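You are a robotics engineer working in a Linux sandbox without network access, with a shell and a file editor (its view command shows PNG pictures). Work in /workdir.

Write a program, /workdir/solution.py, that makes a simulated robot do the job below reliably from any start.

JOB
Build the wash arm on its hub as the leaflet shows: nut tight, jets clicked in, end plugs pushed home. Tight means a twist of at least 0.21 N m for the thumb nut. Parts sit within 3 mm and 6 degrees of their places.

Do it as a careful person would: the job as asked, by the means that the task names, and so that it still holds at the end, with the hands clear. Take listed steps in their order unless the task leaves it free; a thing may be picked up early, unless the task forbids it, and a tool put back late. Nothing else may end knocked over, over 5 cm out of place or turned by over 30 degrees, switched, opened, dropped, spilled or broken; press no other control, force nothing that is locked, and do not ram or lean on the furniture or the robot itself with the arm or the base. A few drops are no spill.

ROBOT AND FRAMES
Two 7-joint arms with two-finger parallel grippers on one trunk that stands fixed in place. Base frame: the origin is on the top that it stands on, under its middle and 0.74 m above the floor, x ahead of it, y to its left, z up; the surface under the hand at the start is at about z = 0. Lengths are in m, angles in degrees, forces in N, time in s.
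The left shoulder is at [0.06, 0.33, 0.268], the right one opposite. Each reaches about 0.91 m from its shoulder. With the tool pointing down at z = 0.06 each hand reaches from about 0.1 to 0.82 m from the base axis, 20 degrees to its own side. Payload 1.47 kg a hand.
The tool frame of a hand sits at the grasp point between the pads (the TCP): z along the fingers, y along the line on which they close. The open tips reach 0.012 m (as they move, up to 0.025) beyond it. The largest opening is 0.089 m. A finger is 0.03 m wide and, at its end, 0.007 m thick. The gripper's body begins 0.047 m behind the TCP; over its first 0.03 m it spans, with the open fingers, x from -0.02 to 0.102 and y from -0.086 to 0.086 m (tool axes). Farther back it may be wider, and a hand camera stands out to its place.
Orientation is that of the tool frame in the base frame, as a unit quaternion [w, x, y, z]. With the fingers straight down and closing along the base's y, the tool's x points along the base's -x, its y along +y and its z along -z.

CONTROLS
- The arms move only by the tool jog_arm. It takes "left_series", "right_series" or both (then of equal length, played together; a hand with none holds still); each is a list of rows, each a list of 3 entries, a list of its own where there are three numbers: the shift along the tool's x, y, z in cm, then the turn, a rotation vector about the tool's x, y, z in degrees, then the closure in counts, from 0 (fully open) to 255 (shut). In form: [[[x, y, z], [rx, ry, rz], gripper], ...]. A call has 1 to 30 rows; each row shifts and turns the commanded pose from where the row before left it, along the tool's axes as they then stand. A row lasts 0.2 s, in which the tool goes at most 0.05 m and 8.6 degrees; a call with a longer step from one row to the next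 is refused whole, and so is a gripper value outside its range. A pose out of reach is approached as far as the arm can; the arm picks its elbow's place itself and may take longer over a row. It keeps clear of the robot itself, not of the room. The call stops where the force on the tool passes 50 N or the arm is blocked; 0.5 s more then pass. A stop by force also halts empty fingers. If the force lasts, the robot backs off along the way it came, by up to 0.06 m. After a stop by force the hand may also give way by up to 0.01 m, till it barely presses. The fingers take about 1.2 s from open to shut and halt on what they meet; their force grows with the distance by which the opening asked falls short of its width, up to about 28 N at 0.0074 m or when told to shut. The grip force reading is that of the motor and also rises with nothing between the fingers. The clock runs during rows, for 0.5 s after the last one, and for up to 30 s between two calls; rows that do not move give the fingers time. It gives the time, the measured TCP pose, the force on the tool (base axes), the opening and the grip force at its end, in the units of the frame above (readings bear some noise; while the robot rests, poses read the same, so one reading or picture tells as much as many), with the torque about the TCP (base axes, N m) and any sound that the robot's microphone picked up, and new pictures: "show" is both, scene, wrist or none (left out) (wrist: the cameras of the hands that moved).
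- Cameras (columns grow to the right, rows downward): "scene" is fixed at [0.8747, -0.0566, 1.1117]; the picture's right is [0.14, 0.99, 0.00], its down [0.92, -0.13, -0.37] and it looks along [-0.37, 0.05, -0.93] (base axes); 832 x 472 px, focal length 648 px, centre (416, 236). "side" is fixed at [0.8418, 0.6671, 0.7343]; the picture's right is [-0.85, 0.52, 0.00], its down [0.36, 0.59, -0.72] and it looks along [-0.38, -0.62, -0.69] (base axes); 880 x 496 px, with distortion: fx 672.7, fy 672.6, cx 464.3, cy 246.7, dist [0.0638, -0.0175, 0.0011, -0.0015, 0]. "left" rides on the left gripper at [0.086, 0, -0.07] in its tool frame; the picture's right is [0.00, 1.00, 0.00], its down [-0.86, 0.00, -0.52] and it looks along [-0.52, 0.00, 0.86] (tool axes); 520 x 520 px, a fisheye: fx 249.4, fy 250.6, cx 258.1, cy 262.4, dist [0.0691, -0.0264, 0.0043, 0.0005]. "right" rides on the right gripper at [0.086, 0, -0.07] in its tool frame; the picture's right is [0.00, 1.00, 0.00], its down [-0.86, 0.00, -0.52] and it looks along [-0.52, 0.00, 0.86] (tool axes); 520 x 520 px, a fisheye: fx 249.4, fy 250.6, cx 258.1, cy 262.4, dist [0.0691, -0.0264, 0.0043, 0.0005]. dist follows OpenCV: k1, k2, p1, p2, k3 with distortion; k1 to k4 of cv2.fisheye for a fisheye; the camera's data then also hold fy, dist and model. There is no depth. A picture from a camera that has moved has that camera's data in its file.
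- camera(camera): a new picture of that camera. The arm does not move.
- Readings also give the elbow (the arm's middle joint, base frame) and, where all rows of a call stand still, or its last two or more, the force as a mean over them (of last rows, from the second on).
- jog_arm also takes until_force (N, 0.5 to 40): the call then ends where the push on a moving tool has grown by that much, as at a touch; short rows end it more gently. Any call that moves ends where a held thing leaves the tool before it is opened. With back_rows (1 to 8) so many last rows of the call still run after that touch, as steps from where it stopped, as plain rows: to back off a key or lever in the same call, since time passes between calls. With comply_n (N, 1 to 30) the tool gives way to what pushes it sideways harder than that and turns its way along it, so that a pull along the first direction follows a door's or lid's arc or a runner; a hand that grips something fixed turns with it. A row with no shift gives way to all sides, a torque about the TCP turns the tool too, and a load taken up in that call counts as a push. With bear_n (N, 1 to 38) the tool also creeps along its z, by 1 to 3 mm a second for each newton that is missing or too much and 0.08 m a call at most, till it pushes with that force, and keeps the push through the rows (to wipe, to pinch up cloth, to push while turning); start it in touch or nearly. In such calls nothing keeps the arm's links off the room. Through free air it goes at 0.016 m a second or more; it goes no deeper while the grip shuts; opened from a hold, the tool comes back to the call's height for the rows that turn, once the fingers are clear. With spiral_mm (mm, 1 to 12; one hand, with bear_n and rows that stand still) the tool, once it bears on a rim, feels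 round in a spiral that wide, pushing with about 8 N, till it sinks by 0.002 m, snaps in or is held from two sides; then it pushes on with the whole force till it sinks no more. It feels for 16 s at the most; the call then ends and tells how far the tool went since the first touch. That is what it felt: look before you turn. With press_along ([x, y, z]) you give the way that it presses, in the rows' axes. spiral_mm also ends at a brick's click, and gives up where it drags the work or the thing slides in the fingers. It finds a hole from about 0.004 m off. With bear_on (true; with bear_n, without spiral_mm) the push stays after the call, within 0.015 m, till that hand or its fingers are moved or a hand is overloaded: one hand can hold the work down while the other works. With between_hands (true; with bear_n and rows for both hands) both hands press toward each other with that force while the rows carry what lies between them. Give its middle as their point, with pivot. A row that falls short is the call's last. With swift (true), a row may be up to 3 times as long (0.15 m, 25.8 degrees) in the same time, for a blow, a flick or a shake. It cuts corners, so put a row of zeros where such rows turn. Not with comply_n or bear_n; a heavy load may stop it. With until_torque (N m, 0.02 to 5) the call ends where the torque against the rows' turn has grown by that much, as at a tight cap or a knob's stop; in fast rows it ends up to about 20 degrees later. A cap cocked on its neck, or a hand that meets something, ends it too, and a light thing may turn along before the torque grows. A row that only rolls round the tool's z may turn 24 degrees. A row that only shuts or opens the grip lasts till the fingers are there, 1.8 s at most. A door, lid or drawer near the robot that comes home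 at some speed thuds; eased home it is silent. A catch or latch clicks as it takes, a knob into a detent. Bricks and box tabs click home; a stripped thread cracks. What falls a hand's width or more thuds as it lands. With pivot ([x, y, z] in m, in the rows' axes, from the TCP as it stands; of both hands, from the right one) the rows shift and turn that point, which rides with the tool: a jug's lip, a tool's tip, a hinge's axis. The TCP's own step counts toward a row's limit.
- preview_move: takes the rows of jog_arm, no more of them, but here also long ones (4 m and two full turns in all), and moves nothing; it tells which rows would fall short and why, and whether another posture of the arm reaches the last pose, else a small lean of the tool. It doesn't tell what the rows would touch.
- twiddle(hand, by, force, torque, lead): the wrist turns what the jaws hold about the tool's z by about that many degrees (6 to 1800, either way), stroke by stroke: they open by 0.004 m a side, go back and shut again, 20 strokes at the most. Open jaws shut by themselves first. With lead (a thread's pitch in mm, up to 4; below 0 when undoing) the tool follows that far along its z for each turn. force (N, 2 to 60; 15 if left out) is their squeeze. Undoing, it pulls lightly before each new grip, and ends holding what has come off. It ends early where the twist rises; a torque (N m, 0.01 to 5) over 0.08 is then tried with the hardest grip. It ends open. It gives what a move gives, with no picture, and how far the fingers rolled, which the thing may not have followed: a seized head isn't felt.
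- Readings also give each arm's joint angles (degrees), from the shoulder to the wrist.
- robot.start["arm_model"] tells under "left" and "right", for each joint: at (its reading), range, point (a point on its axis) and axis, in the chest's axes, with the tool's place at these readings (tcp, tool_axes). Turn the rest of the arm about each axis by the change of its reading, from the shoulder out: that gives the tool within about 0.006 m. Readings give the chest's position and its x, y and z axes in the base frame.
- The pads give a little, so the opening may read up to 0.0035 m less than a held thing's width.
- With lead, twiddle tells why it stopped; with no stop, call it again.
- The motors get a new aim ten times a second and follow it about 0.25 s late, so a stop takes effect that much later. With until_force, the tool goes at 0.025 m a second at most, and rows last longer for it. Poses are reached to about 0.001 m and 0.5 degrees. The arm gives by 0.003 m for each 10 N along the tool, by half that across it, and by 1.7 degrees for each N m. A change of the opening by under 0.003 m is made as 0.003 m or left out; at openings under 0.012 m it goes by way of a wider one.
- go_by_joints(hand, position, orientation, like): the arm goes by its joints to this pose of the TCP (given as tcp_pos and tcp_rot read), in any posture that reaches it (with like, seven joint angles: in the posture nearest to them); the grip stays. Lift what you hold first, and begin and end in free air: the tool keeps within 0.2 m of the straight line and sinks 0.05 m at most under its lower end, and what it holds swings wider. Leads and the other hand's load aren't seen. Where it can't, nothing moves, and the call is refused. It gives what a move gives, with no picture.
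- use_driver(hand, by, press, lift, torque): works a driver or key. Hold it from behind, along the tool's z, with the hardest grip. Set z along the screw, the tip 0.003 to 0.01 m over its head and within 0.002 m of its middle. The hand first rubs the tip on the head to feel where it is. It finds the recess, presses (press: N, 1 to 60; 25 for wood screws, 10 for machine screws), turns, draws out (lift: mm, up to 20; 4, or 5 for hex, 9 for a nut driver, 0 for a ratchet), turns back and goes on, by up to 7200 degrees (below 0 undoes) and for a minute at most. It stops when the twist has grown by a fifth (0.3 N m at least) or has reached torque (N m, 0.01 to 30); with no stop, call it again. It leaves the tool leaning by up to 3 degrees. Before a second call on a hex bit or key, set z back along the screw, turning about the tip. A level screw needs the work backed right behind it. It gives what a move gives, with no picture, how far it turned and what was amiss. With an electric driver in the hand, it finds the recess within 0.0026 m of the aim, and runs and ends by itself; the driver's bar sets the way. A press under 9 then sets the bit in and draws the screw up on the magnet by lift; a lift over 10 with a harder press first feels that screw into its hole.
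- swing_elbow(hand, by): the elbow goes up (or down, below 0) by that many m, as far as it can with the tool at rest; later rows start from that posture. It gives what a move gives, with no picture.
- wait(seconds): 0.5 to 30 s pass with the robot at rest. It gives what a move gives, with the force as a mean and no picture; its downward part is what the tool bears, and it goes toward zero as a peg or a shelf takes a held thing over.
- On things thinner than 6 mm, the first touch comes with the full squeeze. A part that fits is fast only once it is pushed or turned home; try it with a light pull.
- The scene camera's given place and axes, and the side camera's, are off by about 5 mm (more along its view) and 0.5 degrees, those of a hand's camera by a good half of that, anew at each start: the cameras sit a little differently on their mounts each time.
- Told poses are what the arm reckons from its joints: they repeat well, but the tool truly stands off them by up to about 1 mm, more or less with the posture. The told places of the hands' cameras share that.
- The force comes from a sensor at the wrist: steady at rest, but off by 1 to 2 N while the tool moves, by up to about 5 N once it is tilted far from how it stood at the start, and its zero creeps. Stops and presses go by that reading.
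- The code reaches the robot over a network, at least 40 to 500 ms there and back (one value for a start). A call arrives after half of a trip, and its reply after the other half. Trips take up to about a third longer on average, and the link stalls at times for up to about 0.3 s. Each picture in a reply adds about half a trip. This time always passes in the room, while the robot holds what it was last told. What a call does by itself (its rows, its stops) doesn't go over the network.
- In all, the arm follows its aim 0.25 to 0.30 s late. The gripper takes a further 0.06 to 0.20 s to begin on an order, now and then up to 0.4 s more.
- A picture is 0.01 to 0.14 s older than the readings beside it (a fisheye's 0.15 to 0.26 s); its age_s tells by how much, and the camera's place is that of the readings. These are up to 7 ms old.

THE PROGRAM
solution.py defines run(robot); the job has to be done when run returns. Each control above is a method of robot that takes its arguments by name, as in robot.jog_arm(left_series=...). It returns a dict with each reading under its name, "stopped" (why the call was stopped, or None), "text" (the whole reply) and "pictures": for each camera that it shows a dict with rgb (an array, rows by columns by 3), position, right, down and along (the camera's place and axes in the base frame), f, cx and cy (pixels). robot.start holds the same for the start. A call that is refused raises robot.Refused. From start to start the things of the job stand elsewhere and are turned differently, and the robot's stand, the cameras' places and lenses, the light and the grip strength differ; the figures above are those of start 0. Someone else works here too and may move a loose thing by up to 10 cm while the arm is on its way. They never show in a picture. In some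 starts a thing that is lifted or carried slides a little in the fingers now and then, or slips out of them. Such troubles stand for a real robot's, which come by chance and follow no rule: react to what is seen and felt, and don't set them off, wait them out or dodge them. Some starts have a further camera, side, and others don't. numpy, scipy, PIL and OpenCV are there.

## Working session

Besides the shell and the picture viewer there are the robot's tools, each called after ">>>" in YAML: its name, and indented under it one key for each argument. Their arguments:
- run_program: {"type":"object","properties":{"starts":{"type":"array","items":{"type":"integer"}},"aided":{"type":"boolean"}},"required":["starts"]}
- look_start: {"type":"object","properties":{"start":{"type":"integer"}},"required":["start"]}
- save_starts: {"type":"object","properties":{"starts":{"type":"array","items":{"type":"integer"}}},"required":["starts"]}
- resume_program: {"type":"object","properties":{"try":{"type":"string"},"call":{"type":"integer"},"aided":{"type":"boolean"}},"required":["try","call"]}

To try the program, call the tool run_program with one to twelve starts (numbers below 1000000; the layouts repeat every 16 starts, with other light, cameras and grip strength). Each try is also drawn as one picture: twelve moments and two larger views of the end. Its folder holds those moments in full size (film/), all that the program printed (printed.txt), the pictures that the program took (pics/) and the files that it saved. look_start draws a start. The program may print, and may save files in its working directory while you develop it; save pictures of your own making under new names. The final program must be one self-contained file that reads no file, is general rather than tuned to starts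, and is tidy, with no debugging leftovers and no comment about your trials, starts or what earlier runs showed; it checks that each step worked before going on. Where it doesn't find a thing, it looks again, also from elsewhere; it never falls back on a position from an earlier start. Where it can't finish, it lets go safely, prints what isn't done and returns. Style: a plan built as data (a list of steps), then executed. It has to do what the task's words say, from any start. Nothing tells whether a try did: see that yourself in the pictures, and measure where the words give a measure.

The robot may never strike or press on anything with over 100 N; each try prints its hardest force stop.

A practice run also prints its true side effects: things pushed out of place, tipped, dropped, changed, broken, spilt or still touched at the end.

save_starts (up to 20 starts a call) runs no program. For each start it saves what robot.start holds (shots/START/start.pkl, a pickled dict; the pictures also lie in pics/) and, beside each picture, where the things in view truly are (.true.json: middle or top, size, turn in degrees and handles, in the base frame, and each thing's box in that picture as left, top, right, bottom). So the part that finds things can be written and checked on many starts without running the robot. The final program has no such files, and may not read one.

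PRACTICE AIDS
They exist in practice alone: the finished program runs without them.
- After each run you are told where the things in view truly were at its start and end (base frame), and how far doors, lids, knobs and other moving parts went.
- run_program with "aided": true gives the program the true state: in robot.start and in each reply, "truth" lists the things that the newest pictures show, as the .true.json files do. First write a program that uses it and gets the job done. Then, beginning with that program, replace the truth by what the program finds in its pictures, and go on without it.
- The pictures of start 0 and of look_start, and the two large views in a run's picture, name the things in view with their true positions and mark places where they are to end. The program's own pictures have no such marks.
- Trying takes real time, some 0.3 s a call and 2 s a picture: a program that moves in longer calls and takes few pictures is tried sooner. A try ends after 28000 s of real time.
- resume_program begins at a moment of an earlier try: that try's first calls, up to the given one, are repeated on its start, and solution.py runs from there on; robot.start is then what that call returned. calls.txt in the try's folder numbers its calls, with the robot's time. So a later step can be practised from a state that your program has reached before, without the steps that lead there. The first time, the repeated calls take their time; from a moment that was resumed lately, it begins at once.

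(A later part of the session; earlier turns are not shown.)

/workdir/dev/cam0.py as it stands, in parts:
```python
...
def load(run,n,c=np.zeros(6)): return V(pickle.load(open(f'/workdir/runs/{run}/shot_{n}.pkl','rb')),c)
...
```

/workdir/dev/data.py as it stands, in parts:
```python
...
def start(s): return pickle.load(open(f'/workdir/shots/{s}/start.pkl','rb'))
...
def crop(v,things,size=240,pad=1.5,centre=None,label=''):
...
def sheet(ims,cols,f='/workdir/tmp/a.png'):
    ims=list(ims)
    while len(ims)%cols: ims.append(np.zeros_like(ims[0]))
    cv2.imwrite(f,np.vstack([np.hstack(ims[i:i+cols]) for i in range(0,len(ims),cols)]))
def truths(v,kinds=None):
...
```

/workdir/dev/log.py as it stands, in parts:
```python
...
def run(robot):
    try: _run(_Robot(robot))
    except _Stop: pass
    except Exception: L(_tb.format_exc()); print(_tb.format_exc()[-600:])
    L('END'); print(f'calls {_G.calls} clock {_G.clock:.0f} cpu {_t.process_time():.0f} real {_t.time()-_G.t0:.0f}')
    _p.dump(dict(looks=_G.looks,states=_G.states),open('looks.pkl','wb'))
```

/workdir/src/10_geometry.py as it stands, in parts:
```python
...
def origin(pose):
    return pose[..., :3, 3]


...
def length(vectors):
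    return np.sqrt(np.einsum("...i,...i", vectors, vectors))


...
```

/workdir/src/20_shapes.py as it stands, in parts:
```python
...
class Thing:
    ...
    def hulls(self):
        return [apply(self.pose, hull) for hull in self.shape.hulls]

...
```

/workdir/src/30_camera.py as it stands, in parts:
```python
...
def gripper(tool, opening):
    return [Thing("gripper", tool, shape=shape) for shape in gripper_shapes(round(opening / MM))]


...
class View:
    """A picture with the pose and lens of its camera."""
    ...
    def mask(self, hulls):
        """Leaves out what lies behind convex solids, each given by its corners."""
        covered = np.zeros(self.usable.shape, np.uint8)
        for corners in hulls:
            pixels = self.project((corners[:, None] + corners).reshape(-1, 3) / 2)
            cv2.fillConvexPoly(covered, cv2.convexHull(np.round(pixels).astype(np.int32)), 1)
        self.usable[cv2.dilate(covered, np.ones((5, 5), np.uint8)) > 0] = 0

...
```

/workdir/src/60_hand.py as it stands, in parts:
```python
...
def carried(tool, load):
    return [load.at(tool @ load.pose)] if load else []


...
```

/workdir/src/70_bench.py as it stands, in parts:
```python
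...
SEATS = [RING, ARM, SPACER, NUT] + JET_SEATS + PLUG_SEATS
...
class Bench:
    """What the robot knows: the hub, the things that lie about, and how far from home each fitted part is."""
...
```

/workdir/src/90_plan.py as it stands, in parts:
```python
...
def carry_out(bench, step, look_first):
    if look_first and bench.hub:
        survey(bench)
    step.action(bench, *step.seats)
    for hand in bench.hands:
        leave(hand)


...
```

>>> run_program:
  starts: [1,4,13]
  aided: true

```text
start 1: the program ran to its end; ended at 899 s after 228 calls; force stops 0; side effects: none; picture: runs/017_start1/film.png
truly, at the start (base frame, m): wash arm hub middle [0.515, -0.067, 0.047], turned 101.0 degrees; bearing ring middle [0.46, 0.175, 0.023], turned 90.0 degrees; wash arm middle [0.558, -0.404, 0.026], turned -87.0 degrees; end plug middle [0.4, 0.195, 0.029], turned -90.0 degrees; end plug middle [0.4, 0.265, 0.029], turned 90.0 degrees; brass spacer middle [0.488, 0.225, 0.022], turned 6.0 degrees; blue jet middle [0.565, 0.23, 0.021], turned 90.0 degrees; blue jet middle [0.611, 0.201, 0.008], turned 116.0 degrees; red jet middle [0.552, 0.132, 0.008], turned 59.0 degrees; blue jet middle [0.61, 0.296, 0.008], turned -128.0 degrees; blue jet middle [0.565, 0.28, 0.021], turned 90.0 degrees; red jet middle [0.515, 0.18, 0.021], turned 90.0 degrees; thumb nut middle [0.46, 0.285, 0.027], turned 90.0 degrees; wash arm leaflet middle [0.203, -0.02, 0.133], turned 95.0 degrees; green drying board middle [0.48, 0.23, 0.013], turned 90.0 degrees; blue saucer middle [0.38, 0.5, 0.018], turned 90.0 degrees
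truly, at the end (base frame, m): wash arm hub middle [0.515, -0.067, 0.047], turned 101.0 degrees; bearing ring middle [0.396, -0.147, 0.005], turned 50.0 degrees; wash arm middle [0.558, -0.404, 0.026], turned -87.0 degrees; end plug middle [0.4, 0.195, 0.029], turned -90.0 degrees; end plug middle [0.4, 0.265, 0.029], turned 90.0 degrees; brass spacer middle [0.488, 0.225, 0.022], turned 6.0 degrees; blue jet middle [0.565, 0.23, 0.021], turned 90.0 degrees; blue jet middle [0.611, 0.201, 0.008], turned 116.0 degrees; red jet middle [0.552, 0.132, 0.008], turned 59.0 degrees; blue jet middle [0.61, 0.296, 0.008], turned -128.0 degrees; blue jet middle [0.565, 0.28, 0.021], turned 90.0 degrees; red jet middle [0.515, 0.18, 0.021], turned 90.0 degrees; thumb nut middle [0.46, 0.285, 0.027], turned 90.0 degrees
Could not fit the bearing ring: the bearing ring jams on its way down.
Could not fit the bearing ring: the ring is not where it was.
Could not fit the bearing ring: the bearing ring jams on its way down.
Could not fit the bearing ring: the bearing ring jams on its way down.
Could not fit the bearing ring: the bearing ring jams on its way down.
Could not fit the bearing ring: the bearing ring jams on its way down.
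Not done: fit the bearing ring; fit the wash arm; fit the brass spacer; fit the thumb nut; tighten the thumb nut; fit the inner jet on the first side; fit the inner jet on the second side; fit the middle jet on the first side; fit the middle jet on the second side; fit the outer jet on the first side; fit the outer jet on the second side; click in the inner jet on the first side; click in the inner jet on the second side; click in the middle jet on the first side; click in the middle jet on the second side; click in the outer jet on the first side; click in the outer jet on the second side; fit the first end plug; fit the second end plug; push both end plugs home; look the wash arm over
calls 228 clock 899 cpu 950 real 1871

start 4: the program ran to its end; ended at 1386 s after 364 calls; force stops 0; side effects: none; picture: runs/017_start4/film.png
truly, at the start (base frame, m): wash arm hub middle [0.535, 0.021, 0.047], turned 169.0 degrees; bearing ring middle [0.46, 0.275, 0.023], turned 90.0 degrees; wash arm middle [0.498, -0.268, 0.026], turned 149.0 degrees; end plug middle [0.4, 0.295, 0.029], turned -90.0 degrees; end plug middle [0.4, 0.365, 0.029], turned 90.0 degrees; brass spacer middle [0.46, 0.33, 0.022], turned 90.0 degrees; blue jet middle [0.565, 0.33, 0.021], turned 90.0 degrees; blue jet middle [0.515, 0.33, 0.021], turned 90.0 degrees; red jet middle [0.565, 0.28, 0.021], turned 90.0 degrees; blue jet middle [0.515, 0.38, 0.021], turned 90.0 degrees; blue jet middle [0.526, 0.424, 0.008], turned -179.0 degrees; red jet middle [0.535, 0.227, 0.008], turned 50.0 degrees; thumb nut middle [0.46, 0.385, 0.027], turned 90.0 degrees; green drying board middle [0.48, 0.33, 0.013], turned 90.0 degrees; wash arm leaflet middle [0.183, -0.044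, 0.133], turned 90.0 degrees; glass holder middle [0.26, 0.597, 0.035], turned 90.0 degrees
truly, at the end (base frame, m): wash arm hub middle [0.535, 0.021, 0.047], turned 169.0 degrees; bearing ring middle [0.535, 0.021, 0.035], turned 64.0 degrees; wash arm middle [0.535, 0.021, 0.055], turned -161.0 degrees; end plug middle [0.4, 0.295, 0.029], turned -90.0 degrees; end plug middle [0.4, 0.365, 0.029], turned 90.0 degrees; brass spacer middle [0.535, 0.022, 0.076], turned 139.0 degrees; blue jet middle [0.565, 0.33, 0.021], turned 90.0 degrees; blue jet middle [0.481, 0.158, 0.011], turned 109.0 degrees; red jet middle [0.565, 0.28, 0.021], turned 90.0 degrees; blue jet middle [0.58, 0.037, 0.07], turned 79.0 degrees; blue jet middle [0.526, 0.424, 0.008], turned -179.0 degrees; red jet middle [0.535, 0.227, 0.008], turned 50.0 degrees; thumb nut middle [0.535, 0.021, 0.088], turned 24.0 degrees; green drying board middle [0.48, 0.33, 0.013], turned 90.0 degrees; blue saucer middle [0.38, 0.6, 0.018], turned 90.0 degrees; white serving board middle [0.285, 0.6, 0.005], turned 90.0 degrees
Could not fit the bearing ring: the bearing ring jams on its way down.
Could not fit the brass spacer: the brass spacer jams on its way down.
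Could not fit the brass spacer: the brass spacer jams on its way down.
Could not fit the inner jet on the first side: the inner jet on the first side jams on its way down.
Could not fit the inner jet on the second side: no hand can get there.
Could not fit the inner jet on the second side: no hand can get there.
Could not fit the inner jet on the second side: no hand can get there.
calls 364 clock 1386 cpu 998 real 2435

start 13: the program ran to its end; ended at 980 s after 238 calls; force stops 0; side effects: none; picture: runs/017_start13/film.png
truly, at the start (base frame, m): wash arm hub middle [0.418, -0.581, 0.047], turned -123.0 degrees; bearing ring middle [0.525, -0.227, 0.023], turned 176.0 degrees; wash arm middle [0.418, -0.865, 0.025], turned 36.0 degrees; end plug middle [0.35, -0.255, 0.029], turned -90.0 degrees; end plug middle [0.35, -0.185, 0.029], turned 90.0 degrees; brass spacer middle [0.41, -0.22, 0.022], turned 90.0 degrees; blue jet middle [0.506, -0.316, 0.008], turned -148.0 degrees; blue jet middle [0.368, -0.319, 0.008], turned 158.0 degrees; red jet middle [0.515, -0.27, 0.021], turned 90.0 degrees; blue jet middle [0.465, -0.17, 0.021], turned 90.0 degrees; blue jet middle [0.515, -0.17, 0.021], turned 90.0 degrees; red jet middle [0.465, -0.27, 0.021], turned 90.0 degrees; thumb nut middle [0.41, -0.165, 0.027], turned 90.0 degrees; blue saucer middle [0.33, 0.05, 0.018], turned 90.0 degrees; glass holder middle [0.21, 0.047, 0.035], turned 90.0 degrees; white serving board middle [0.235, 0.05, 0.005], turned 90.0 degrees
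truly, at the end (base frame, m): wash arm hub middle [0.418, -0.581, 0.047], turned -123.0 degrees; bearing ring middle [0.539, -0.662, 0.005], turned 75.0 degrees; wash arm middle [0.418, -0.865, 0.025], turned 36.0 degrees; end plug middle [0.35, -0.255, 0.029], turned -90.0 degrees; end plug middle [0.35, -0.185, 0.029], turned 90.0 degrees; brass spacer middle [0.41, -0.22, 0.022], turned 90.0 degrees; blue jet middle [0.506, -0.316, 0.008], turned -148.0 degrees; blue jet middle [0.368, -0.319, 0.008], turned 158.0 degrees; red jet middle [0.515, -0.27, 0.021], turned 90.0 degrees; blue jet middle [0.465, -0.17, 0.021], turned 90.0 degrees; blue jet middle [0.515, -0.17, 0.021], turned 90.0 degrees; red jet middle [0.465, -0.27, 0.021], turned 90.0 degrees; thumb nut middle [0.41, -0.165, 0.027], turned 90.0 degrees
Could not fit the bearing ring: the bearing ring jams on its way down.
Could not fit the bearing ring: the bearing ring jams on its way down.
Could not fit the bearing ring: the bearing ring jams on its way down.
Could not fit the bearing ring: the bearing ring jams on its way down.
Could not fit the bearing ring: the bearing ring jams on its way down.
Could not fit the bearing ring: the bearing ring jams on its way down.
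Not done: fit the bearing ring; fit the wash arm; fit the brass spacer; fit the thumb nut; tighten the thumb nut; fit the inner jet on the first side; fit the inner jet on the second side; fit the middle jet on the first side; fit the middle jet on the second side; fit the outer jet on the first side; fit the outer jet on the second side; click in the inner jet on the first side; click in the inner jet on the second side; click in the middle jet on the first side; click in the middle jet on the second side; click in the outer jet on the first side; click in the outer jet on the second side; fit the first end plug; fit the second end plug; push both end plugs home; look the wash arm over
calls 238 clock 979 cpu 954 real 1945
```

```bash
cd /workdir; cut -c1-190 runs/017_start4/log.txt | head -150
```

```text
[0 0s c0 r0] STEP check the hand cameras
[6 12s c1 r13]   mount [ 3.6 -0.8 -3.5] 0.98
[13 28s c1 r28]   mount [-3.8 -0.8  6.1] 0.92
[14 31s c1 r30] STEP find the hub and the parts
[15 31s c30 r76]   route left [401.6 342.1 110. ] z[-0. -0. -1.] cam-45 w75 o89 cost0.6 q[ -6 -21  -7 144  -3  57 -56]
[18 66s c31 r103]   route left [521.6 342.7 110. ] z[-0. -0. -1.] cam-45 w75 o89 cost0.1 q[ -2 -12   0 137   0  56 -47]
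[21 71s c116 r233] STEP fit the bearing ring
[21 71s c121 r241]   route left [460.3 275.2  43.8] z[-0. -0. -1.] cam-40 w36 o50 cost0.3 q[  2  -7  -5 141  -1  46 -42]
[24 106s c122 r266]    part ring [460.4 275.1  22.5] t0 h22.7 s1.47 ERR[ 0.4  0.1 -0.5] (t0 y90.0)
[25 110s c124 r272]    part ring [460.3 275.1  22.5] t0 h-9.4 s1.45 ERR[ 0.3  0.1 -0.5] (t0 y90.0)
[27 116s c125 r277]    feel 4 short 0.6 F[ 0.3 -0.1  0.1]
[29 120s c125 r283]    took w35.2 (plan 36.0) load [-0.2  0.  21.3] ax[   0.    0. -100.]
[29 120s c126 r284]   route left [539.2  16.3  57.8] z[ 0.  0. -1.] cam-80 w36 o50 cost0.1 q[ 33   9   0 114   0  57 -47]
[31 123s c127 r289]    hub hub [535.9  21.5  -0. ] t0 h-0.0 s0.57 ERR[0.9 0.5] (t0 y169.0)
[31 123s c127 r289]    hub hub [535.8  21.5  -0. ] t0 h-0.0 s0.53 ERR[0.8 0.5] (t0 y169.0)
[31 123s c127 r290]    load [-0.3 -0.  21.3] ax[  -0.5   -0.  -100. ] ring [481.1  57.7 159.1] t0 h86.1 s0.54 ERR[0.1 0.7 0.1] (t0 y50.0)
[32 126s c127 r294]    hub hub [535.8  21.3   0. ] t0 h0.0 s0.56 ERR[0.8 0.3] (t0 y169.0)
[32 126s c127 r294]    hub hub [535.5  21.5   0. ] t0 h0.0 s0.49 ERR[0.5 0.5] (t0 y169.0)
[32 126s c128 r294]    load [-0.7 -0.  21.3] ax[   0.1   -0.  -100. ] ring [536.1  21.7 109.4] t0 h-80.0 s0.46 ERR[0.1 0.7 0.4] (t0 y50.0)
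[34 128s c128 r297]    try 0 [ 0.4  0.3 -0. ]
[36 132s c128 r302]     * jog_arm stopped in row 10 (left hand): the force on the tool changed by as muc 
[36 132s c128 r302]    feel 6 short 4.5 F[-0.8  0.4  0.5]
[37 133s c128 r305]    hub hub [535.8  21.1   0. ] t0 h0.0 s0.49 ERR[0.8 0.1] (t0 y169.0)
[37 133s c128 r305]    load [-3.  -0.  24.3] ax[  3.5  -0.  -99.9] ring [535.9  24.1  77.5] t2 h-80.0 s0.44 ERR[-0.1  3.1 -2.5] (t0 y50.0)
[37 133s c128 r305]    try 1 [-0.8  0.1 -0. ]
[39 136s c128 r308]    feel 6 short 2.2 F[-1.6  1.   3.7]
[40 137s c128 r310]     * jog_arm stopped in row 4 (left hand): the force on the tool changed by as much 
[40 137s c128 r310]    feel 10 short 37.2 F[ 0.5 -0.4  0.5]
[40 137s c128 r310] SETBACK the bearing ring jams on its way down < fit_part < carry_out < attempt < run < run < <module> < _run_code < _run_module_as_main
[40 137s c128 r310]   > let_go
[41 138s c129 r313]   > lay_down
[41 138s c129 r313]   route left [414.9 -60.7  30.4] z[-0.  0. -1.] cam-90 w36 o50 cost0.1 q[ 42  16  -2 111   1  53 -50]
[44 145s c129 r323]     * jog_arm stopped in row 9 (left hand): the force on the tool changed by as much 
[44 145s c129 r323]    feel 3 short 1.6 F[-0.1  0.1  0.6]
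[47 150s c130 r328]    part ring [415.6 -59.7   4.5] t0 h-29.1 s1.36 ERR[ 0.6  0.3 -0.5] (t0 y45.0)
[47 150s c130 r328] STEP fit the bearing ring
[49 153s c158 r367]   route left [401.6 342.2 110. ] z[-0. -0. -1.] cam-45 w75 o89 cost0.6 q[ -6 -21  -7 144  -3  57 -56]
[53 188s c158 r393]   route left [521.6 342.7 110. ] z[-0. -0. -1.] cam-45 w75 o89 cost0.1 q[ -2 -12   0 137   0  56 -47]
[56 193s c236 r505]    hub [539.2  16.5  -0. ] t0 h0.0 s0.93 ERR[ 4.2 -4.5] (t0 y169.0)
[56 193s c236 r505]    leaflet [211.4 -47.9 136. ] t60 h0.1 s1.25
[56 193s c236 r505]    tray [291.3 585.8  -0. ] t0 h0.2 s1.22 ERR[  6.3 -14.2  -5. ] (t0 y90.0)
[56 193s c236 r505]    board [480.7 329.5  -0. ] t0 h-0.0 s2.07 ERR[ 0.7 -0.5] (t0 y90.0)
[56 193s c236 r505]    rest [ 482.5 -255.5   -0. ] t0 h8.9 s1.93
[56 193s c236 r505]    arm [ 504.  -268.7   25. ] t0 h-30.4 s1.16 ERR[ 6.  -0.7 -1. ] (t0 y149.0)
[56 193s c236 r505]    red jet [565.  279.7  21. ] t0 h22.3 s1.92 ERR[-0.  -0.3 -0. ] (t0 y90.0)
[56 193s c236 r505]    red jet [535.3 227.6   8.1] t90 h51.9 s1.68 ERR[0.3 0.6 0.1] (t90 y50.0)
[56 193s c236 r505]    blue jet [515.8 330.2  21.1] t0 h-139.7 s2.06 ERR[0.8 0.2 0.1] (t0 y90.0)
[56 193s c236 r505]    blue jet [516.2 380.6  21.1] t0 h-153.5 s2.05 ERR[1.2 0.6 0.1] (t0 y90.0)
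[56 193s c236 r505]    blue jet [565.7 330.   21.2] t0 h-122.8 s1.99 ERR[0.7 0.  0.2] (t0 y90.0)
[56 193s c236 r505]    spacer [460.6 330.1  21.9] t0 h-79.5 s2.29 ERR[ 0.6  0.1 -0.1] (t0 y90.0)
[56 193s c236 r505]    plug [400.3 295.1  27.7] t87 h-88.8 s1.16 ERR[ 0.3  0.1 -1.3] (t0 y-90.0)
[56 193s c236 r505]    plug [400.9 365.2  28.4] t90 h90.3 s1.11 ERR[ 0.9  0.2 -0.6] (t0 y90.0)
[56 193s c236 r505]    nut [460.7 385.3  26.5] t0 h-82.3 s1.40 ERR[ 0.7  0.3 -0.5] (t0 y90.0)
[56 193s c236 r505]   > seek
[56 193s c237 r506]   route left [415.6 -29.7 130. ] z[-0.  0. -1.] cam-90 w75 o89 cost0.2 q[ 40   9  -3 110   1  62 -53]
[59 229s c254 r549]   route left [418.2 -63.3  29.3] z[-0.1  0.1 -1. ] cam-54 w36 o50 cost0.2 q[ 44  18  -2 107  -2  65 -11]
[62 251s c255 r565]    part ring [415.6 -59.4   4.5] t0 h-13.1 s1.36 ERR[ 0.6  0.6 -0.5] (t0 y45.0)
[63 255s c257 r571]    part ring [415.2 -59.5   4.4] t0 h-43.1 s1.30 ERR[ 0.2  0.5 -0.6] (t0 y45.0)
[65 260s c258 r576]    feel 4 short 0.2 F[ 0.1 -0.3  0.2]
[67 264s c258 r581]    took w34.8 (plan 36.0) load [ 0.   0.  21.3] ax[  -0.4   -0.2 -100. ]
[67 264s c259 r582]   route left [539.2  16.4  57.8] z[-0.  0. -1.] cam-40 w36 o50 cost0.1 q[ 37  12   1 110   0  58  -2]
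[69 267s c259 r587]    hub hub [535.8  21.6   0. ] t0 h0.0 s0.57 ERR[0.8 0.6] (t0 y169.0)
[69 267s c259 r587]    hub hub [535.6  21.5   0. ] t0 h0.0 s0.55 ERR[0.6 0.5] (t0 y169.0)
[69 267s c259 r588]    load [-0.  -0.  21.3] ax[   0.1    0.  -100. ] ring [468.4   9.9 159.7] t0 h0.2 s0.48 ERR[-0.6 -0.1 -0.3] (t0 y65.0)
[70 269s c260 r592]    hub hub [535.6  21.4   0. ] t0 h0.0 s0.50 ERR[0.6 0.4] (t0 y169.0)
[70 269s c260 r592]    hub hub [535.2  21.6   0. ] t0 h0.0 s0.47 ERR[0.2 0.6] (t0 y169.0)
[70 269s c260 r592]    load [-0.  -0.  21.3] ax[   0.8   -0.  -100. ] ring [535.8  21.5 109.4] t0 h-40.1 s0.49 ERR[-0.2  0.5  0.4] (t0 y65.0)
[72 272s c260 r595]    try 0 [-0.5 -0.2 -0. ]
[74 275s c260 r600]    feel 6 short 0.4 F[ 0.  -0.2 -0.1]
[75 278s c260 r603]    feel 10 short 0.6 F[ 0.1 -0.4  0.6]
[78 283s c260 r608]    hub hub [534.9  21.4  -0. ] t0 h-0.0 s0.47 ERR[-0.1  0.4] (t0 y169.0)
[78 283s c260 r608]    sits bearing ring True ring [535.8  20.9  34.6] t0 h24.0 s0.79 ERR[ 0.8 -0.1 -0.4] (t0 y65.0)
[78 283s c260 r608] STEP fit the wash arm
[78 283s c263 r611]   route right [ 504.  -268.7   42.4] z[-0. -0. -1.] cam-30 w42 o56 cost0.8 q[ 14   2   3 130   0  47  47]
[82 295s c264 r621]    part arm [ 496.8 -269.5   25. ] t12 h-31.0 s0.59 ERR[-1.2 -1.5 -1. ] (t0 y149.0)
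[83 299s c266 r626]    part arm [ 498.1 -267.2   25.6] t0 h-30.8 s0.65 ERR[ 0.1  0.8 -0.4] (t0 y149.0)
[85 305s c267 r632]    feel 4 short 0.8 F[0.  0.1 0.1]
[87 308s c267 r637]    took w42.0 (plan 41.7) load [ 0.4  0.  17.1] ax[   0.1    0.2 -100. ]
[87 308s c268 r638]   route right [534.5  21.2  74.1] z[ 0.  0. -1.] cam20 w42 o56 cost0.1 q[ 35  13  -2 107   1  60  12]
[89 314s c269 r646]    hub hub [534.6  21.6  -0. ] t0 h-0.0 s0.57 ERR[-0.4  0.6] (t0 y169.0)
[89 314s c269 r646]    hub hub [534.7  21.7  -0. ] t0 h-0.0 s0.52 ERR[-0.3  0.7] (t0 y169.0)
[89 314s c269 r647]    load [ 0.5 -0.  23.2] ax[   2.   -0. -100.] arm [505.2 -42.8 165.1] t1 h20.3 s0.38 ERR[ 0.2 -0.8  2.1] (t0 y-159.0)
[90 316s c270 r651]    hub hub [534.5  21.4   0. ] t0 h-0.0 s0.52 ERR[-0.5  0.4] (t0 y169.0)
[90 316s c270 r651]    hub hub [534.1  21.    0. ] t0 h0.0 s0.48 ERR[-0.9 -0. ] (t0 y169.0)
[90 316s c270 r652]    load [ 0.5  0.  23.2] ax[   1.8   -0.  -100. ] arm [534.7  22.1 121.1] t0 h20.1 s0.47 ERR[-0.3  0.1  2.1] (t1 y-160.0)
[92 319s c270 r655]    try 0 [ 0.3 -0.3  0. ]
[94 323s c270 r660]    feel 6 short 0.4 F[ 0.7  0.3 -2.5]
[95 325s c270 r663]    feel 10 short 2.1 F[2.8 0.6 0. ]
[95 325s c270 r663]    hub arm [534.9  20.9  57. ] t0 h20.1 s0.47 ERR[ -0.1  -1.1 -62. ] (t1 y-160.0)
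[98 330s c271 r668]    hub arm [534.8  21.1  55. ] t0 h20.1 s0.53 ERR[-0.2  0.1 -0. ] (t0 y-160.0)
[98 330s c271 r668]    sits wash arm True arm [534.8  21.1  54.9] t0 h20.1 s0.76 ERR[-0.2  0.1 -0.1] (t0 y-160.0)
[98 330s c271 r668] STEP fit the brass spacer
[98 330s c276 r676]   route left [460.6 330.1  44.2] z[-0. -0. -1.] cam-40 w30 o44 cost0.9 q[ -5  -6  -5 139  -1  47 -50]
[102 344s c277 r689]    part spacer [461.3 330.4  22. ] t0 h46.9 s2.09 ERR[ 1.3  0.4 -0. ] (t0 y90.0)
[103 347s c279 r695]    part spacer [460.9 330.1  21.9] t0 h90.8 s2.05 ERR[ 0.9  0.1 -0.1] (t0 y90.0)
[105 353s c280 r700]    feel 4 short 0.5 F[ 0.  -0.5  0.1]
[107 356s c280 r704]    took w29.5 (plan 30.0) load [-0.3  0.  21.8] ax[  -0.1    0.3 -100. ]
[107 356s c281 r705]   route left [534.9  20.8  99.8] z[-0.  0. -1.] cam-60 w30 o44 cost0.1 q[ 35   8   1 115   0  57 -24]
[109 361s c282 r713]    hub arm [535.8  21.4  55. ] t0 h20.1 s0.39 ERR[0.8 0.4 0. ] (t0 y-160.0)
[109 361s c282 r713]    hub hub [535.5  21.1   0. ] t0 h20.1 s0.47 ERR[0.5 0.1] (t0 y169.0)
[109 361s c282 r713]    load [-2.   0.  21.8] ax[   0.1    0.  -100. ] spacer [465.5  41.2 158.6] t0 h-69.8 s0.49 ERR[-0.5  1.2 -0.4] (t0 y70.0)
[110 364s c284 r718]    hub arm [535.   21.9  55. ] t0 h20.1 s0.41 ERR[-0.   0.9  0. ] (t0 y-160.0)
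[110 364s c284 r718]    hub hub [534.6  21.4   0. ] t0 h20.1 s0.45 ERR[-0.4  0.4] (t0 y169.0)
[110 364s c284 r719]    load [-3.9  0.  24.8] ax[  -0.8    0.  -100. ] spacer [534.5  22.5 106. ] t0 h127.7 s0.59 ERR[-1.5  2.5 -3. ] (t0 y70.0)
[112 368s c284 r723]    try 0 [ 0.  -0.1  0. ]
[114 371s c284 r727]     * jog_arm stopped in row 5 (left hand): the force on the tool changed by as much 
[114 371s c284 r727]    feel 6 short 1.8 F[ 0.1 -0.2  0.4]
[115 372s c284 r729]     * jog_arm stopped in row 3 (left hand): the force on the tool changed by as much 
[115 372s c284 r729]    feel 10 short 17.2 F[ 0.1 -0.3 -0.4]
[115 372s c284 r729] SETBACK the brass spacer jams on its way down < fit_part < carry_out < attempt < run < run < <module> < _run_code < _run_module_as_main
[115 372s c284 r729]   > let_go
[116 374s c285 r732]   > lay_down
[116 374s c285 r732]   route left [ 556.8 -121.7   30. ] z[-0. -0. -1.] cam-60 w30 o44 cost0.2 q[ 45  31   0  88   0  61 -15]
[119 380s c285 r739]     * jog_arm stopped in row 9 (left hand): the force on the tool changed by as much 
[119 380s c285 r739]    feel 3 short 1.3 F[ 0.3 -0.4  0.2]
[122 384s c285 r744]    part spacer [ 557.2 -120.9    4. ] t0 h106.5 s1.92 ERR[ 1.2  0.1 -0. ] (t0 y67.0)
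[122 384s c285 r744] STEP fit the brass spacer
[130 400s c286 r759]   mount [ 3.9 -0.8 -4.1] 0.98
[138 444s c341 r879]   mount [-3.9 -0.8  6.1] 0.93
[140 447s c353 r899]   route left [400.8 352.8 110. ] z[-0. -0. -1.] cam-45 w75 o89 cost0.6 q[ -8 -20  -7 144  -3  57 -58]
[143 466s c354 r909]   route left [520.8 352.2 110. ] z[-0. -0. -1.] cam-45 w75 o89 cost0.1 q[ -3 -12   0 137   0  56 -48]
[146 470s c424 r987]    hub [535.3  21.    0. ] t0 h20.1 s0.67 ERR[ 0.3 -0. ] (t0 y169.0)
[146 470s c424 r987]    leaflet [204.3 -53.2 136. ] t60 h0.2 s0.86
[146 470s c424 r987]    tray [291.4 599.5   0. ] t0 h-0.0 s1.24 ERR[ 6.4 -0.5 -5. ] (t0 y90.0)
[146 470s c424 r987]    board [480.7 329.6  -0. ] t0 h-0.0 s2.15 ERR[ 0.7 -0.4] (t0 y90.0)
[146 470s c424 r987]    rest [ 478.5 -253.4    0. ] t0 h8.4 s2.35
[146 470s c424 r987]    red jet [565.1 280.   21. ] t0 h41.4 s1.96 ERR[ 0.1  0.  -0. ] (t0 y90.0)
[146 470s c424 r987]    red jet [535.5 227.5   8. ] t90 h50.7 s1.74 ERR[0.5 0.5 0. ] (t90 y50.0)
[146 470s c424 r987]    blue jet [515.8 330.3  21.1] t0 h-144.3 s2.06 ERR[0.8 0.3 0.1] (t0 y90.0)
[146 470s c424 r987]    blue jet [516.1 380.5  21.1] t0 h-150.1 s2.04 ERR[1.1 0.5 0.1] (t0 y90.0)
[146 470s c424 r987]    blue jet [565.7 330.1  21.1] t0 h-134.1 s1.98 ERR[0.7 0.1 0.1] (t0 y90.0)
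[146 470s c424 r987]    plug [400.3 295.3  27.5] t87 h-88.8 s1.14 ERR[ 0.3  0.3 -1.5] (t0 y-90.0)
[146 470s c424 r987]    plug [401.  365.1  28.4] t90 h89.9 s1.12 ERR[ 1.   0.1 -0.6] (t0 y90.0)
[146 470s c424 r987]    nut [460.7 385.4  26.4] t0 h-84.0 s1.42 ERR[ 0.7  0.4 -0.6] (t0 y90.0)
[146 470s c424 r987]   > seek
[146 470s c425 r988]   route left [536.  -99.7 130. ] z[-0. -0. -1.] cam-45 w75 o89 cost0.2 q[38 25 -1 86  1 68 -8]
[149 507s c439 r1029]   route left [ 556.  -121.1   26.3] z[-0. -0. -1.] cam-40 w30 o44 cost0.3 q[47 35  0 83  0 62  7]
[152 524s c439 r1042]    part spacer [ 556.8 -121.2    3.9] t0 h56.0 s1.95 ERR[ 0.8 -0.2 -0.1] (t0 y67.0)
[153 528s c441 r1046]    part spacer [ 556.7 -121.4    3.9] t0 h128.9 s1.90 ERR[ 0.7 -0.4 -0.1] (t0 y67.0)
[155 533s c442 r1051]    feel 4 short 0.4 F[ 0.2  0.  -0.6]
[157 536s c442 r1055]    took w28.3 (plan 30.0) load [ 0.5  0.  22.3] ax[  -0.2    0.1 -100. ]
[157 536s c443 r1056]   route left [534.8  21.  100.3] z[-0. -0. -1.] cam0 w30 o44 cost0.2 q[ 39  19   1 101   0  61  40]
[159 540s c444 r1062]    hub arm [534.6  21.7  55. ] t0 h20.0 s0.36 ERR[-0.4  0.7  0. ] (t0 y-160.0)
[159 540s c444 r1062]    hub hub [535.5  21.7   0. ] t0 h20.0 s0.45 ERR[0.5 0.7] (t0 y169.0)
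[159 540s c444 r1062]    load [-1.9 -0.  22.3] ax[   0.4   -0.  -100. ] spacer [482.9 -29.  158.9] t1 h21.6 s0.48 ERR[-2.1  0.  -0.1] (t0 y107.0)
[160 543s c446 r1068]    hub arm [534.8  21.5  55. ] t0 h19.9 s0.36 ERR[-0.2  0.5  0. ] (t0 y-160.0)
[160 543s c446 r1068]    hub hub [534.7  21.1   0. ] t0 h19.9 s0.49 ERR[-0.3  0.1] (t0 y169.0)
[160 543s c446 r1068]    load [-3.5 -0.  25.4] ax[ -4.   -0.  -99.9] spacer [533.7  22.1 105.8] t3 h177.6 s0.56 ERR[-3.3  0.1 -3.2] (t0 y107.0)
[162 547s c446 r1072]    try 0 [-0.  -0.3 -0. ]
[164 550s c446 r1076]    feel 6 short 1.6 F[0.  0.1 2.4]
```

```bash
cd /workdir; cat > dev/lg.sh <<'E'
#!/bin/sh
# lg.sh RUN_startS [grep pattern]  -> compact log
sed -E 's/^\[([0-9]+) ([0-9]+)s c[0-9]+ r[0-9]+\]/\1/; s/ +/ /g; s/\[ /[/g; s/ \]/]/g; s/ < carry_out.*//; s/\* jog_arm stopped in row.*changed by as.*/*touch/' /workdir/runs/$1/log.txt | grep -E "${2:-.}" | cut -c1-170
E
chmod +x dev/lg.sh; dev/lg.sh 017_start4 | awk '$1>=195' | grep -vE '^[0-9]+ (leaflet|tray|board|rest|red jet|blue jet|plug|nut|spacer) ' | head -120
```

```text
195 part spacer [499. -119.4 3.9] t0 h150.8 s1.87 ERR[0. -0.4 -0.1] (t0 y112.0)
197 feel 4 short 0.4 F[0. -0.4 -0.1]
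199 took w28.3 (plan 30.0) load [0.3 0. 21.9] ax[-0.2 0.1 -100.]
199 route left [535.1 21.3 99.9] z[-0. 0. -1.] cam-20 w30 o44 cost0.1 q[38 14 1 107 0 59 20]
201 hub arm [534.9 21.7 55.] t0 h19.9 s0.38 ERR[-0.1 0.7 0.] (t0 y-160.0)
201 hub hub [535.2 21.3 0.] t0 h19.9 s0.45 ERR[0.2 0.3] (t0 y169.0)
201 load [0.5 -0. 21.9] ax[-2. 0. -100.] spacer [471.3 -8.6 158.7] t1 h150.9 s0.50 ERR[0.3 -0.6 -0.3] (t0 y132.0)
202 hub arm [535.1 21.7 55.] t0 h20.0 s0.40 ERR[0.1 0.7 0.] (t0 y-160.0)
202 hub hub [535.3 21.7 0.] t0 h20.0 s0.50 ERR[0.3 0.7] (t0 y169.0)
202 load [0.5 0. 21.9] ax[-2.6 0. -100.] spacer [535.7 21.3 108.3] t1 h157.8 s0.52 ERR[0.7 -0.7 -0.7] (t1 y132.0)
204 try 0 [-0.3 0.1 0.]
206 feel 6 short 0.4 F[1.1 -0.9 -0.7]
207 feel 10 short 0.3 F[0.6 -0.5 -0.5]
210 hub arm [534.2 21.4 55.] t0 h19.9 s0.33 ERR[-0.8 0.4 -0.] (t0 y-160.0)
210 sits brass spacer True spacer [534.1 20.9 75.9] t0 h61.2 s1.71 ERR[-0.9 -1.1 -0.1] (t0 y139.0)
210 STEP fit the thumb nut
210 route left [460.8 385.4 50.2] z[0. -0. -1.] cam40 w32 o46 cost0.3 q[-1 -7 3 140 1 46 42]
213 part nut [460.8 384.8 26.5] t0 h166.6 s1.35 ERR[0.8 -0.2 -0.5] (t0 y90.0)
214 part nut [460.6 385. 26.3] t0 h-151.2 s1.27 ERR[0.6 -0. -0.7] (t0 y90.0)
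216 feel 4 short 0.3 F[0.7 -0.5 -0.2]
218 took w31.6 (plan 32.0) load [0. 0. 23.6] ax[-0.1 0.2 -100.]
218 route left [534.2 21.4 121.6] z[-0. 0. -1.] cam-20 w32 o46 cost0.2 q[31 9 -2 112 0 58 8]
220 hub arm [535.3 21.4 55.] t0 h20.0 s0.38 ERR[0.3 0.4 -0.] (t0 y-160.0)
220 hub hub [535.6 22. -0.] t0 h20.0 s0.62 ERR[0.6 1.] (t0 y169.0)
220 load [-0.3 0. 23.6] ax[0.7 -0. -100.] nut [503.6 85.6 163.3] t1 h-17.9 s0.48 ERR[-0.4 -0.4 -0.7] (t0 y30.0)
221 hub arm [535.2 21.6 55.] t0 h20.1 s0.38 ERR[0.2 0.6 0.] (t0 y-160.0)
221 hub hub [535.3 21.6 0.] t0 h20.1 s0.51 ERR[0.3 0.6] (t0 y169.0)
221 load [-0.3 0. 23.6] ax[0.8 -0. -100.] nut [535.2 21.3 112.6] t0 h-3.1 s0.48 ERR[0.2 0.3 -0.4] (t0 y30.0)
223 try 0 [-0. -0.1 0.]
225 *touch
225 feel 6 short 0.8 F[0.1 -0.1 -0.4]
226 feel 10 short 0.5 F[1.2 -0.7 -2.2]
229 hub arm [536.1 22.3 55.] t0 h20.0 s0.35 ERR[1.1 1.3 -0.] (t0 y-160.0)
229 sits thumb nut True nut [535.4 21.5 96.] t0 h170.1 s0.77 ERR[0.4 0.5 -0.] (t0 y30.0)
229 STEP tighten the thumb nut
229 route left [536.1 22.3 117.8] z[-0. -0. -1.] cam-40 w32 o46 cost0.1 q[37 10 1 111 0 59 -2]
231 hub arm [535.9 21.9 55.] t0 h20.1 s0.37 ERR[0.9 0.9 0.] (t0 y-160.0)
231 hub hub [535.4 21.2 0.] t0 h20.1 s0.60 ERR[0.4 0.2] (t0 y169.0)
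232 hub arm [535.4 22.1 55.] t0 h20.1 s0.41 ERR[0.4 1.1 0.] (t0 y-160.0)
232 hub hub [535.3 21.3 0.] t0 h20.1 s0.39 ERR[0.3 0.3] (t0 y169.0)
234 feel 4 short 0.3 F[0.4 -0.3 -0.2]
235 * twiddle None fingers rolled: 1080.0
236 * twiddle None fingers rolled: 900.0
237 * twiddle the twist at the wrist rose to the torque asked for fingers rolled: 194.0 | stopped: the twist at the wrist rose to the torque asked for
240 sits thumb nut True nut [535.9 21.7 88.6] t0 h50.7 s0.70 ERR[0.9 0.7 0.6] (t0 y24.0)
240 STEP fit the inner jet on the first side
240 route left [515.9 330.3 44.7] z[-0. -0. -1.] cam-20 w16 o30 cost0.3 q[-5 0 -3 133 0 47 -29]
243 part blue jet [515.1 330.2 21.] t0 h-109.9 s1.96 ERR[0.1 0.2 0.] (t0 y90.0)
244 part blue jet [514.8 330.2 21.1] t0 h-136.4 s1.94 ERR[-0.2 0.2 0.1] (t0 y90.0)
246 feel 4 short 0.5 F[0.5 -0.1 -0.3]
248 took w16.1 (plan 16.0) load [0.1 0. 23.] ax[-0.3 -0.4 -100.]
248 route left [580.3 37.8 95.] z[-0. 0. -1.] cam-15 w16 o30 cost0.1 q[27 16 -2 107 1 57 10]
250 hub arm [534.8 21.4 55.] t0 h19.9 s0.42 ERR[-0.2 0.4 -0.] (t0 y-160.0)
250 hub arm [535. 21.4 55.] t0 h19.9 s0.40 ERR[0. 0.4 -0.] (t0 y-160.0)
250 load [-2.9 -0. 26.] ax[1.3 -0. -100.] blue jet [541.9 99.4 136.] t1 h-13.8 s0.43 ERR[-4.1 0.4 -3.] (t0 y95.0)
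251 hub arm [534.6 21.8 55.] t0 h20.0 s0.37 ERR[-0.4 0.8 0.] (t0 y-160.0)
251 hub arm [534.1 22.3 55.] t0 h20.0 s0.42 ERR[-0.9 1.3 0.] (t0 y-160.0)
251 load [-3. -0. 26.] ax[2.8 -0. -100.] blue jet [579.6 37.8 88.8] t1 h-22.2 s0.50 ERR[-3.4 0.8 -3.2] (t1 y95.0)
253 try 0 [-0.1 0.2 0.]
255 feel 6 short 1.4 F[0.4 -0.3 2.5]
256 feel 10 short 3.3 F[-0.5 -0.2 4.4]
256 SETBACK the inner jet on the first side jams on its way down < fit_part
256 > let_go
257 > lay_down
257 route left [480.9 158.3 38.1] z[0. -0. -1.] cam0 w16 o30 cost0.2 q[28 -1 3 132 0 50 31]
260 feel 3 short 0.6 F[0.7 -0.2 -0.3]
263 part blue jet [481.7 159.1 11.] t0 h-36.0 s2.02 ERR[0.7 1.1 0.] (t0 y109.0)
263 STEP fit the inner jet on the first side
271 mount [3.9 -0.8 -4.] 0.96
272 route left [401.5 342.1 110.] z[-0. -0. -1.] cam-45 w75 o89 cost0.6 q[-6 -21 -7 144 -3 57 -56]
276 route left [521.5 342.8 110.] z[-0. -0. -1.] cam-45 w75 o89 cost0.1 q[-2 -12 0 137 0 56 -47]
279 hub [535.2 20.9 0.] t0 h20.0 s0.63 ERR[0.2 -0.1] (t0 y169.0)
279 route left [516.2 380.7 44.6] z[-0. -0. -1.] cam-40 w16 o30 cost0.2 q[-13 6 -3 126 0 49 -55]
282 part blue jet [515.1 380.2 21.] t0 h-97.2 s1.99 ERR[0.1 0.2 0.] (t0 y90.0)
283 part blue jet [515.1 380.4 21.1] t0 h-64.2 s1.99 ERR[0.1 0.4 0.1] (t0 y90.0)
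285 feel 4 short 0.5 F[0.5 -0.6 -0.2]
287 took w16.1 (plan 16.0) load [-0. 0. 23.4] ax[-0.1 0.3 -100.]
287 route left [580.3 37.3 95.4] z[-0. 0. -1.] cam-50 w16 o24 cost0.1 q[24 23 -2 98 1 59 -28]
289 hub arm [535.1 21.8 55.] t0 h19.4 s0.43 ERR[0.1 0.8 -0.] (t0 y-160.0)
289 hub arm [535.2 22.1 55.] t0 h19.1 s0.40 ERR[0.2 1.1 -0.] (t0 y-160.0)
289 load [-0.6 -0. 23.4] ax[1.2 -0. -100.] blue jet [585.8 108.5 139.3] t1 h-49.7 s0.43 ERR[-1.2 0.5 0.3] (t0 y80.0)
290 hub arm [535. 22. 55.] t0 h19.5 s0.51 ERR[-0. 1. -0.] (t0 y-160.0)
290 hub arm [534.7 22. 55.] t0 h19.6 s0.58 ERR[-0.3 1. 0.] (t0 y-160.0)
290 load [-0.5 -0. 23.4] ax[3.4 0. -99.9] blue jet [580.1 37.6 89.] t1 h-47.9 s0.40 ERR[-0.9 0.6 -0.] (t1 y79.0)
292 try 0 [-0.5 -0.1 0.]
294 feel 6 short 0.4 F[0.3 -0.6 -0.2]
295 feel 10 short 0.5 F[0.4 -0.7 0.4]
298 hub arm [535.2 21.2 55.] t0 h19.0 s0.41 ERR[0.2 0.2 -0.] (t0 y-161.0)
298 sits inner jet on the first side True blue jet [579.8 37.1 70.1] t0 h-156.3 s1.79 ERR[-0.2 0.1 0.1] (t0 y79.0)
298 STEP fit the inner jet on the second side
298 route left [565.8 330.3 44.7] z[-0. -0. -1.] cam-20 w16 o30 cost0.2 q[-5 8 -3 122 0 49 -28]
301 part blue jet [566.4 331. 29.] t180 h137.2 s1.97 ERR[1.4 1. 8.] (t0 y90.0)
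301 SETBACK no hand can get there < planned < approach < take < fetch < fit_part
301 > let_go
301 STEP fit the inner jet on the second side
308 mount [3.9 -0.8 -4.1] 0.97
316 mount [-3.4 -0.8 5.3] 0.94
318 route left [399.9 353. 110.] z[-0. -0. -1.] cam-45 w75 o89 cost0.6 q[-8 -20 -7 144 -3 57 -58]
321 route left [519.9 352.6 110.] z[-0. -0. -1.] cam-45 w75 o89 cost0.1 q[-3 -13 0 137 0 56 -48]
324 hub [535.3 21.3 0.] t0 h19.0 s0.66 ERR[0.3 0.3] (t0 y169.0)
324 route left [565.9 329.7 44.7] z[-0. -0. -1.] cam-40 w16 o30 cost0.2 q[-6 12 -2 117 1 51 -48]
327 part blue jet [567.2 330.2 29.] t180 h158.4 s1.95 ERR[2.2 0.2 8.] (t0 y90.0)
327 SETBACK no hand can get there < planned < approach < take < fetch < fit_part
327 > let_go
327 STEP fit the inner jet on the second side
335 mount [3.8 -0.8 -4.1] 0.96
336 route left [401.6 342.1 110.] z[-0. -0. -1.] cam-45 w75 o89 cost0.6 q[-6 -21 -7 144 -3 57 -56]
340 route left [521.6 342.7 110.] z[-0. -0. -1.] cam-45 w75 o89 cost0.1 q[-2 -12 0 137 0 56 -47]
343 hub [535.4 21. 0.] t0 h19.0 s0.64 ERR[0.4 0.] (t0 y169.0)
343 route left [566.5 330. 44.8] z[-0. -0. -1.] cam-60 w16 o30 cost0.3 q[-2 1 0 131 0 48 -62]
346 part blue jet [566.5 330.2 21.] t0 h-162.0 s2.03 ERR[1.5 0.2 0.] (t0 y90.0)
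347 part blue jet [566.1 328.3 28.8] t180 h-8.3 s1.81 ERR[1.1 -1.7 7.8] (t0 y90.0)
347 SETBACK no hand can get there < planned < approach < take < fetch < fit_part
347 > let_go
348 STEP fit the inner jet on the second side
356 mount [3.8 -0.8 -4.] 0.97
357 route left [401.6 342.2 110.] z[-0. -0. -1.] cam-45 w75 o89 cost0.6 q[-6 -21 -7 144 -3 57 -56]
361 route left [521.6 342.7 110.] z[-0. -0. -1.] cam-45 w75 o89 cost0.1 q[-2 -12 0 137 0 56 -47]
364 hub [535.5 20.7 0.] t0 h19.0 s0.65 ERR[0.5 -0.3] (t0 y169.0)
364 route left [566.2 329.9 44.8] z[-0. -0. -1.] cam0 w16 o30 cost0.3 q[-4 4 -3 127 0 48 -6]
```

```bash
cd /workdir; dev/lg.sh 017_start1 'load|feel|try|SETB|took' | head -50
```

```text
29 feel 4 short 0.7 F[0. 0.2 0.]
31 took w36.0 (plan 36.0) load [-0.6 0. 21.6] ax[0.1 0.2 -100.]
33 load [-2.9 0. 24.6] ax[2.3 -0. -100.] ring [450.9 -29.2 156.6] t1 h-83.3 s0.64 ERR[-0.1 2.8 -3.4] (t0 y70.0)
34 load [-3.1 0. 24.6] ax[3.1 0. -100.] ring [515.1 -66.8 109.2] t0 h-106.3 s0.68 ERR[0.1 3.2 -3.8] (t1 y70.0)
36 try 0 [0.1 0.2 -0.]
38 feel 6 short 1.1 F[0.2 -0.2 0.6]
39 feel 10 short 37.3 F[-0.3 0.3 -0.1]
39 SETBACK the bearing ring jams on its way down < fit_part
43 feel 3 short 0.4 F[-0.1 -0.1 0.1]
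62 SETBACK the ring is not where it was < sight_part < <lambda> < approach < take < fetch < fit_part
95 feel 4 short 0.5 F[-0.4 -0.8 0.3]
97 took w34.8 (plan 36.0) load [-0.1 0. 21.2] ax[-0.3 0.3 -100.]
99 load [-2.3 0. 24.2] ax[1.7 0. -100.] ring [442.1 -71.9 156.6] t1 h-43.7 s0.51 ERR[-1.9 1.1 -3.4] (t0 y97.0)
100 load [-2.4 -0. 24.2] ax[2.1 0. -100.] ring [514.7 -66.3 109.6] t0 h-31.3 s0.65 ERR[-2.3 1.7 -3.4] (t1 y97.0)
102 try 0 [0.1 0.3 0.]
104 feel 6 short 1.8 F[-2.4 1.7 4.1]
105 feel 10 short 36.5 F[-1. 0.4 -0.1]
105 SETBACK the bearing ring jams on its way down < fit_part
109 feel 3 short 1.4 F[-0.8 0.3 0.6]
128 feel 4 short 0.5 F[-0.9 0.4 0.1]
130 took w34.8 (plan 36.0) load [0. 0. 20.9] ax[0.4 -0. -100.]
132 load [-2.5 -0. 23.9] ax[1.4 -0. -100.] ring [439.3 -51.5 156.5] t1 h-56.5 s0.59 ERR[-0.7 1.5 -2.5] (t0 y75.0)
133 load [-4. 0. 23.9] ax[3.5 -0. -99.9] ring [514. -65.7 109.2] t1 h-59.8 s0.62 ERR[-2. 3.3 -4.8] (t0 y75.0)
135 try 0 [0. 0.2 0.]
137 feel 6 short 0.4 F[-1.7 1. 1.5]
138 feel 10 short 37.0 F[-1.3 0.6 0.7]
138 SETBACK the bearing ring jams on its way down < fit_part
142 feel 3 short 0.6 F[-0.9 0.5 -0.1]
164 feel 4 short 0.4 F[-1.2 0.5 0.2]
166 took w35.5 (plan 36.0) load [0.3 0. 21.5] ax[-0.1 -0.2 -100.]
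168 load [-2.4 -0. 24.5] ax[1.8 -0. -100.] ring [441.9 -100.8 156.5] t1 h-29.5 s0.61 ERR[-2.1 0.2 -3.5] (t0 y95.0)
169 load [-2.3 -0. 24.6] ax[2.2 -0. -100.] ring [514.4 -67.4 110.] t0 h-6.7 s0.65 ERR[-1.6 0.6 -3.] (t1 y95.0)
171 try 0 [0.1 0.3 0.]
173 feel 6 short 1.7 F[-2.4 1.5 3.8]
174 feel 10 short 35.8 F[-1. 0.3 -0.3]
174 SETBACK the bearing ring jams on its way down < fit_part
178 feel 3 short 3.0 F[-1.3 0.2 -0.1]
210 feel 4 short 0.2 F[-0.9 0.9 0.3]
212 took w35.5 (plan 36.0) load [0.2 0. 21.4] ax[0.2 -0.1 -100.]
214 load [-2.7 0. 24.4] ax[1.7 0. -100.] ring [473.2 -6.7 156.3] t1 h-100.6 s0.66 ERR[0.2 2.3 -2.7] (t0 y73.0)
215 load [-2.8 0. 24.5] ax[2.6 -0. -100.] ring [514.5 -67.4 108.9] t0 h-120.0 s0.69 ERR[0.5 2.6 -3.1] (t1 y73.0)
217 try 0 [-0.3 0.2 0.]
219 feel 6 short 1.8 F[-1.9 2. 3.6]
220 feel 10 short 36.4 F[-1.4 1.5 0.3]
220 SETBACK the bearing ring jams on its way down < fit_part
224 feel 3 short 1.8 F[-0.8 0.7 0.5]
```

```bash
cd /workdir; export OMP_NUM_THREADS=1 OPENBLAS_NUM_THREADS=1; ls runs/017_start4/pics | head -8 | tr '\n' ' '; cat >> dev/data.py <<'E'
_lk={}
def looks(run):
    if run not in _lk:
        d=pickle.load(open(f'/workdir/runs/{run}/looks.pkl','rb')); sums={}
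        for f in glob.glob(f'/workdir/runs/{run}/pics/*.png'):
            if 'left' in f or 'right' in f: sums[int(cv2.imread(f).sum())]=f
        for l in d['looks']: l['file']=sums.get(l['sum'])
        _lk[run]={l['call']:l for l in d['looks']}
    return _lk[run]
def lpic(l): return dict(l['pic'],rgb=cv2.imread(l['file'])[...,::-1].copy())
def lview(run,call,mask=True):
    l=looks(run)[call]; v=View(lpic(l),l['pose']); v.truth=l['truth']; v.l=l; v.load=l['load'] and Thing(*l['load'])
    if mask: v.mask(h for t in gripper(l['tool'],l['opening'])[:1]+carried(l['tool'],v.load) for h in t.hulls())
    return v
class R: pass
def lbench(run,call):
    r=R(); r.start=start(int(run.split('start')[1])%16); b=Bench(r); s=looks(run)[call]['state']
    b.hub=s['hub'] and Thing(*s['hub']); b.things=[Thing(*t) for t in s['things']]; b.short={x:s['short'][x.name] for x in SEATS if x.name in s['short']}
    for h,m in zip(b.hands,s['mounts']): h.mount=m
    return b
E
cat > tmp/q.py <<'E'
exec(open('/workdir/dev/data.py').read())
ims=[];ims2=[]
for run,c in(('017_start1',33),('017_start4',109),('017_start4',220),('017_start4',250)):
    v=lview(run,c,False); t=min(truths(v,[v.load.kind]),key=lambda t:length(t.place-origin(v.l['tool'])))
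    v.image=lpic(v.l)['rgb']/255.
    ims.append(crop(v,[t],330,1.3)); s=copy(t.shape); s.edges=lambda e:(np.zeros((0,3)),0); ims2.append(crop(v,[Thing(t.kind,t.pose,shape=s)],330,1.3))
sheet(ims2+ims,4)
print(sum(l['file'] is None for l in looks('017_start4').values()),len(looks('017_start4')))
E
python3 tmp/q.py
```

```text
000_left.json 000_left.png 000_right.json 000_right.png 000_scene.json 000_scene.png 000_side.json 000_side.png 0 121
```

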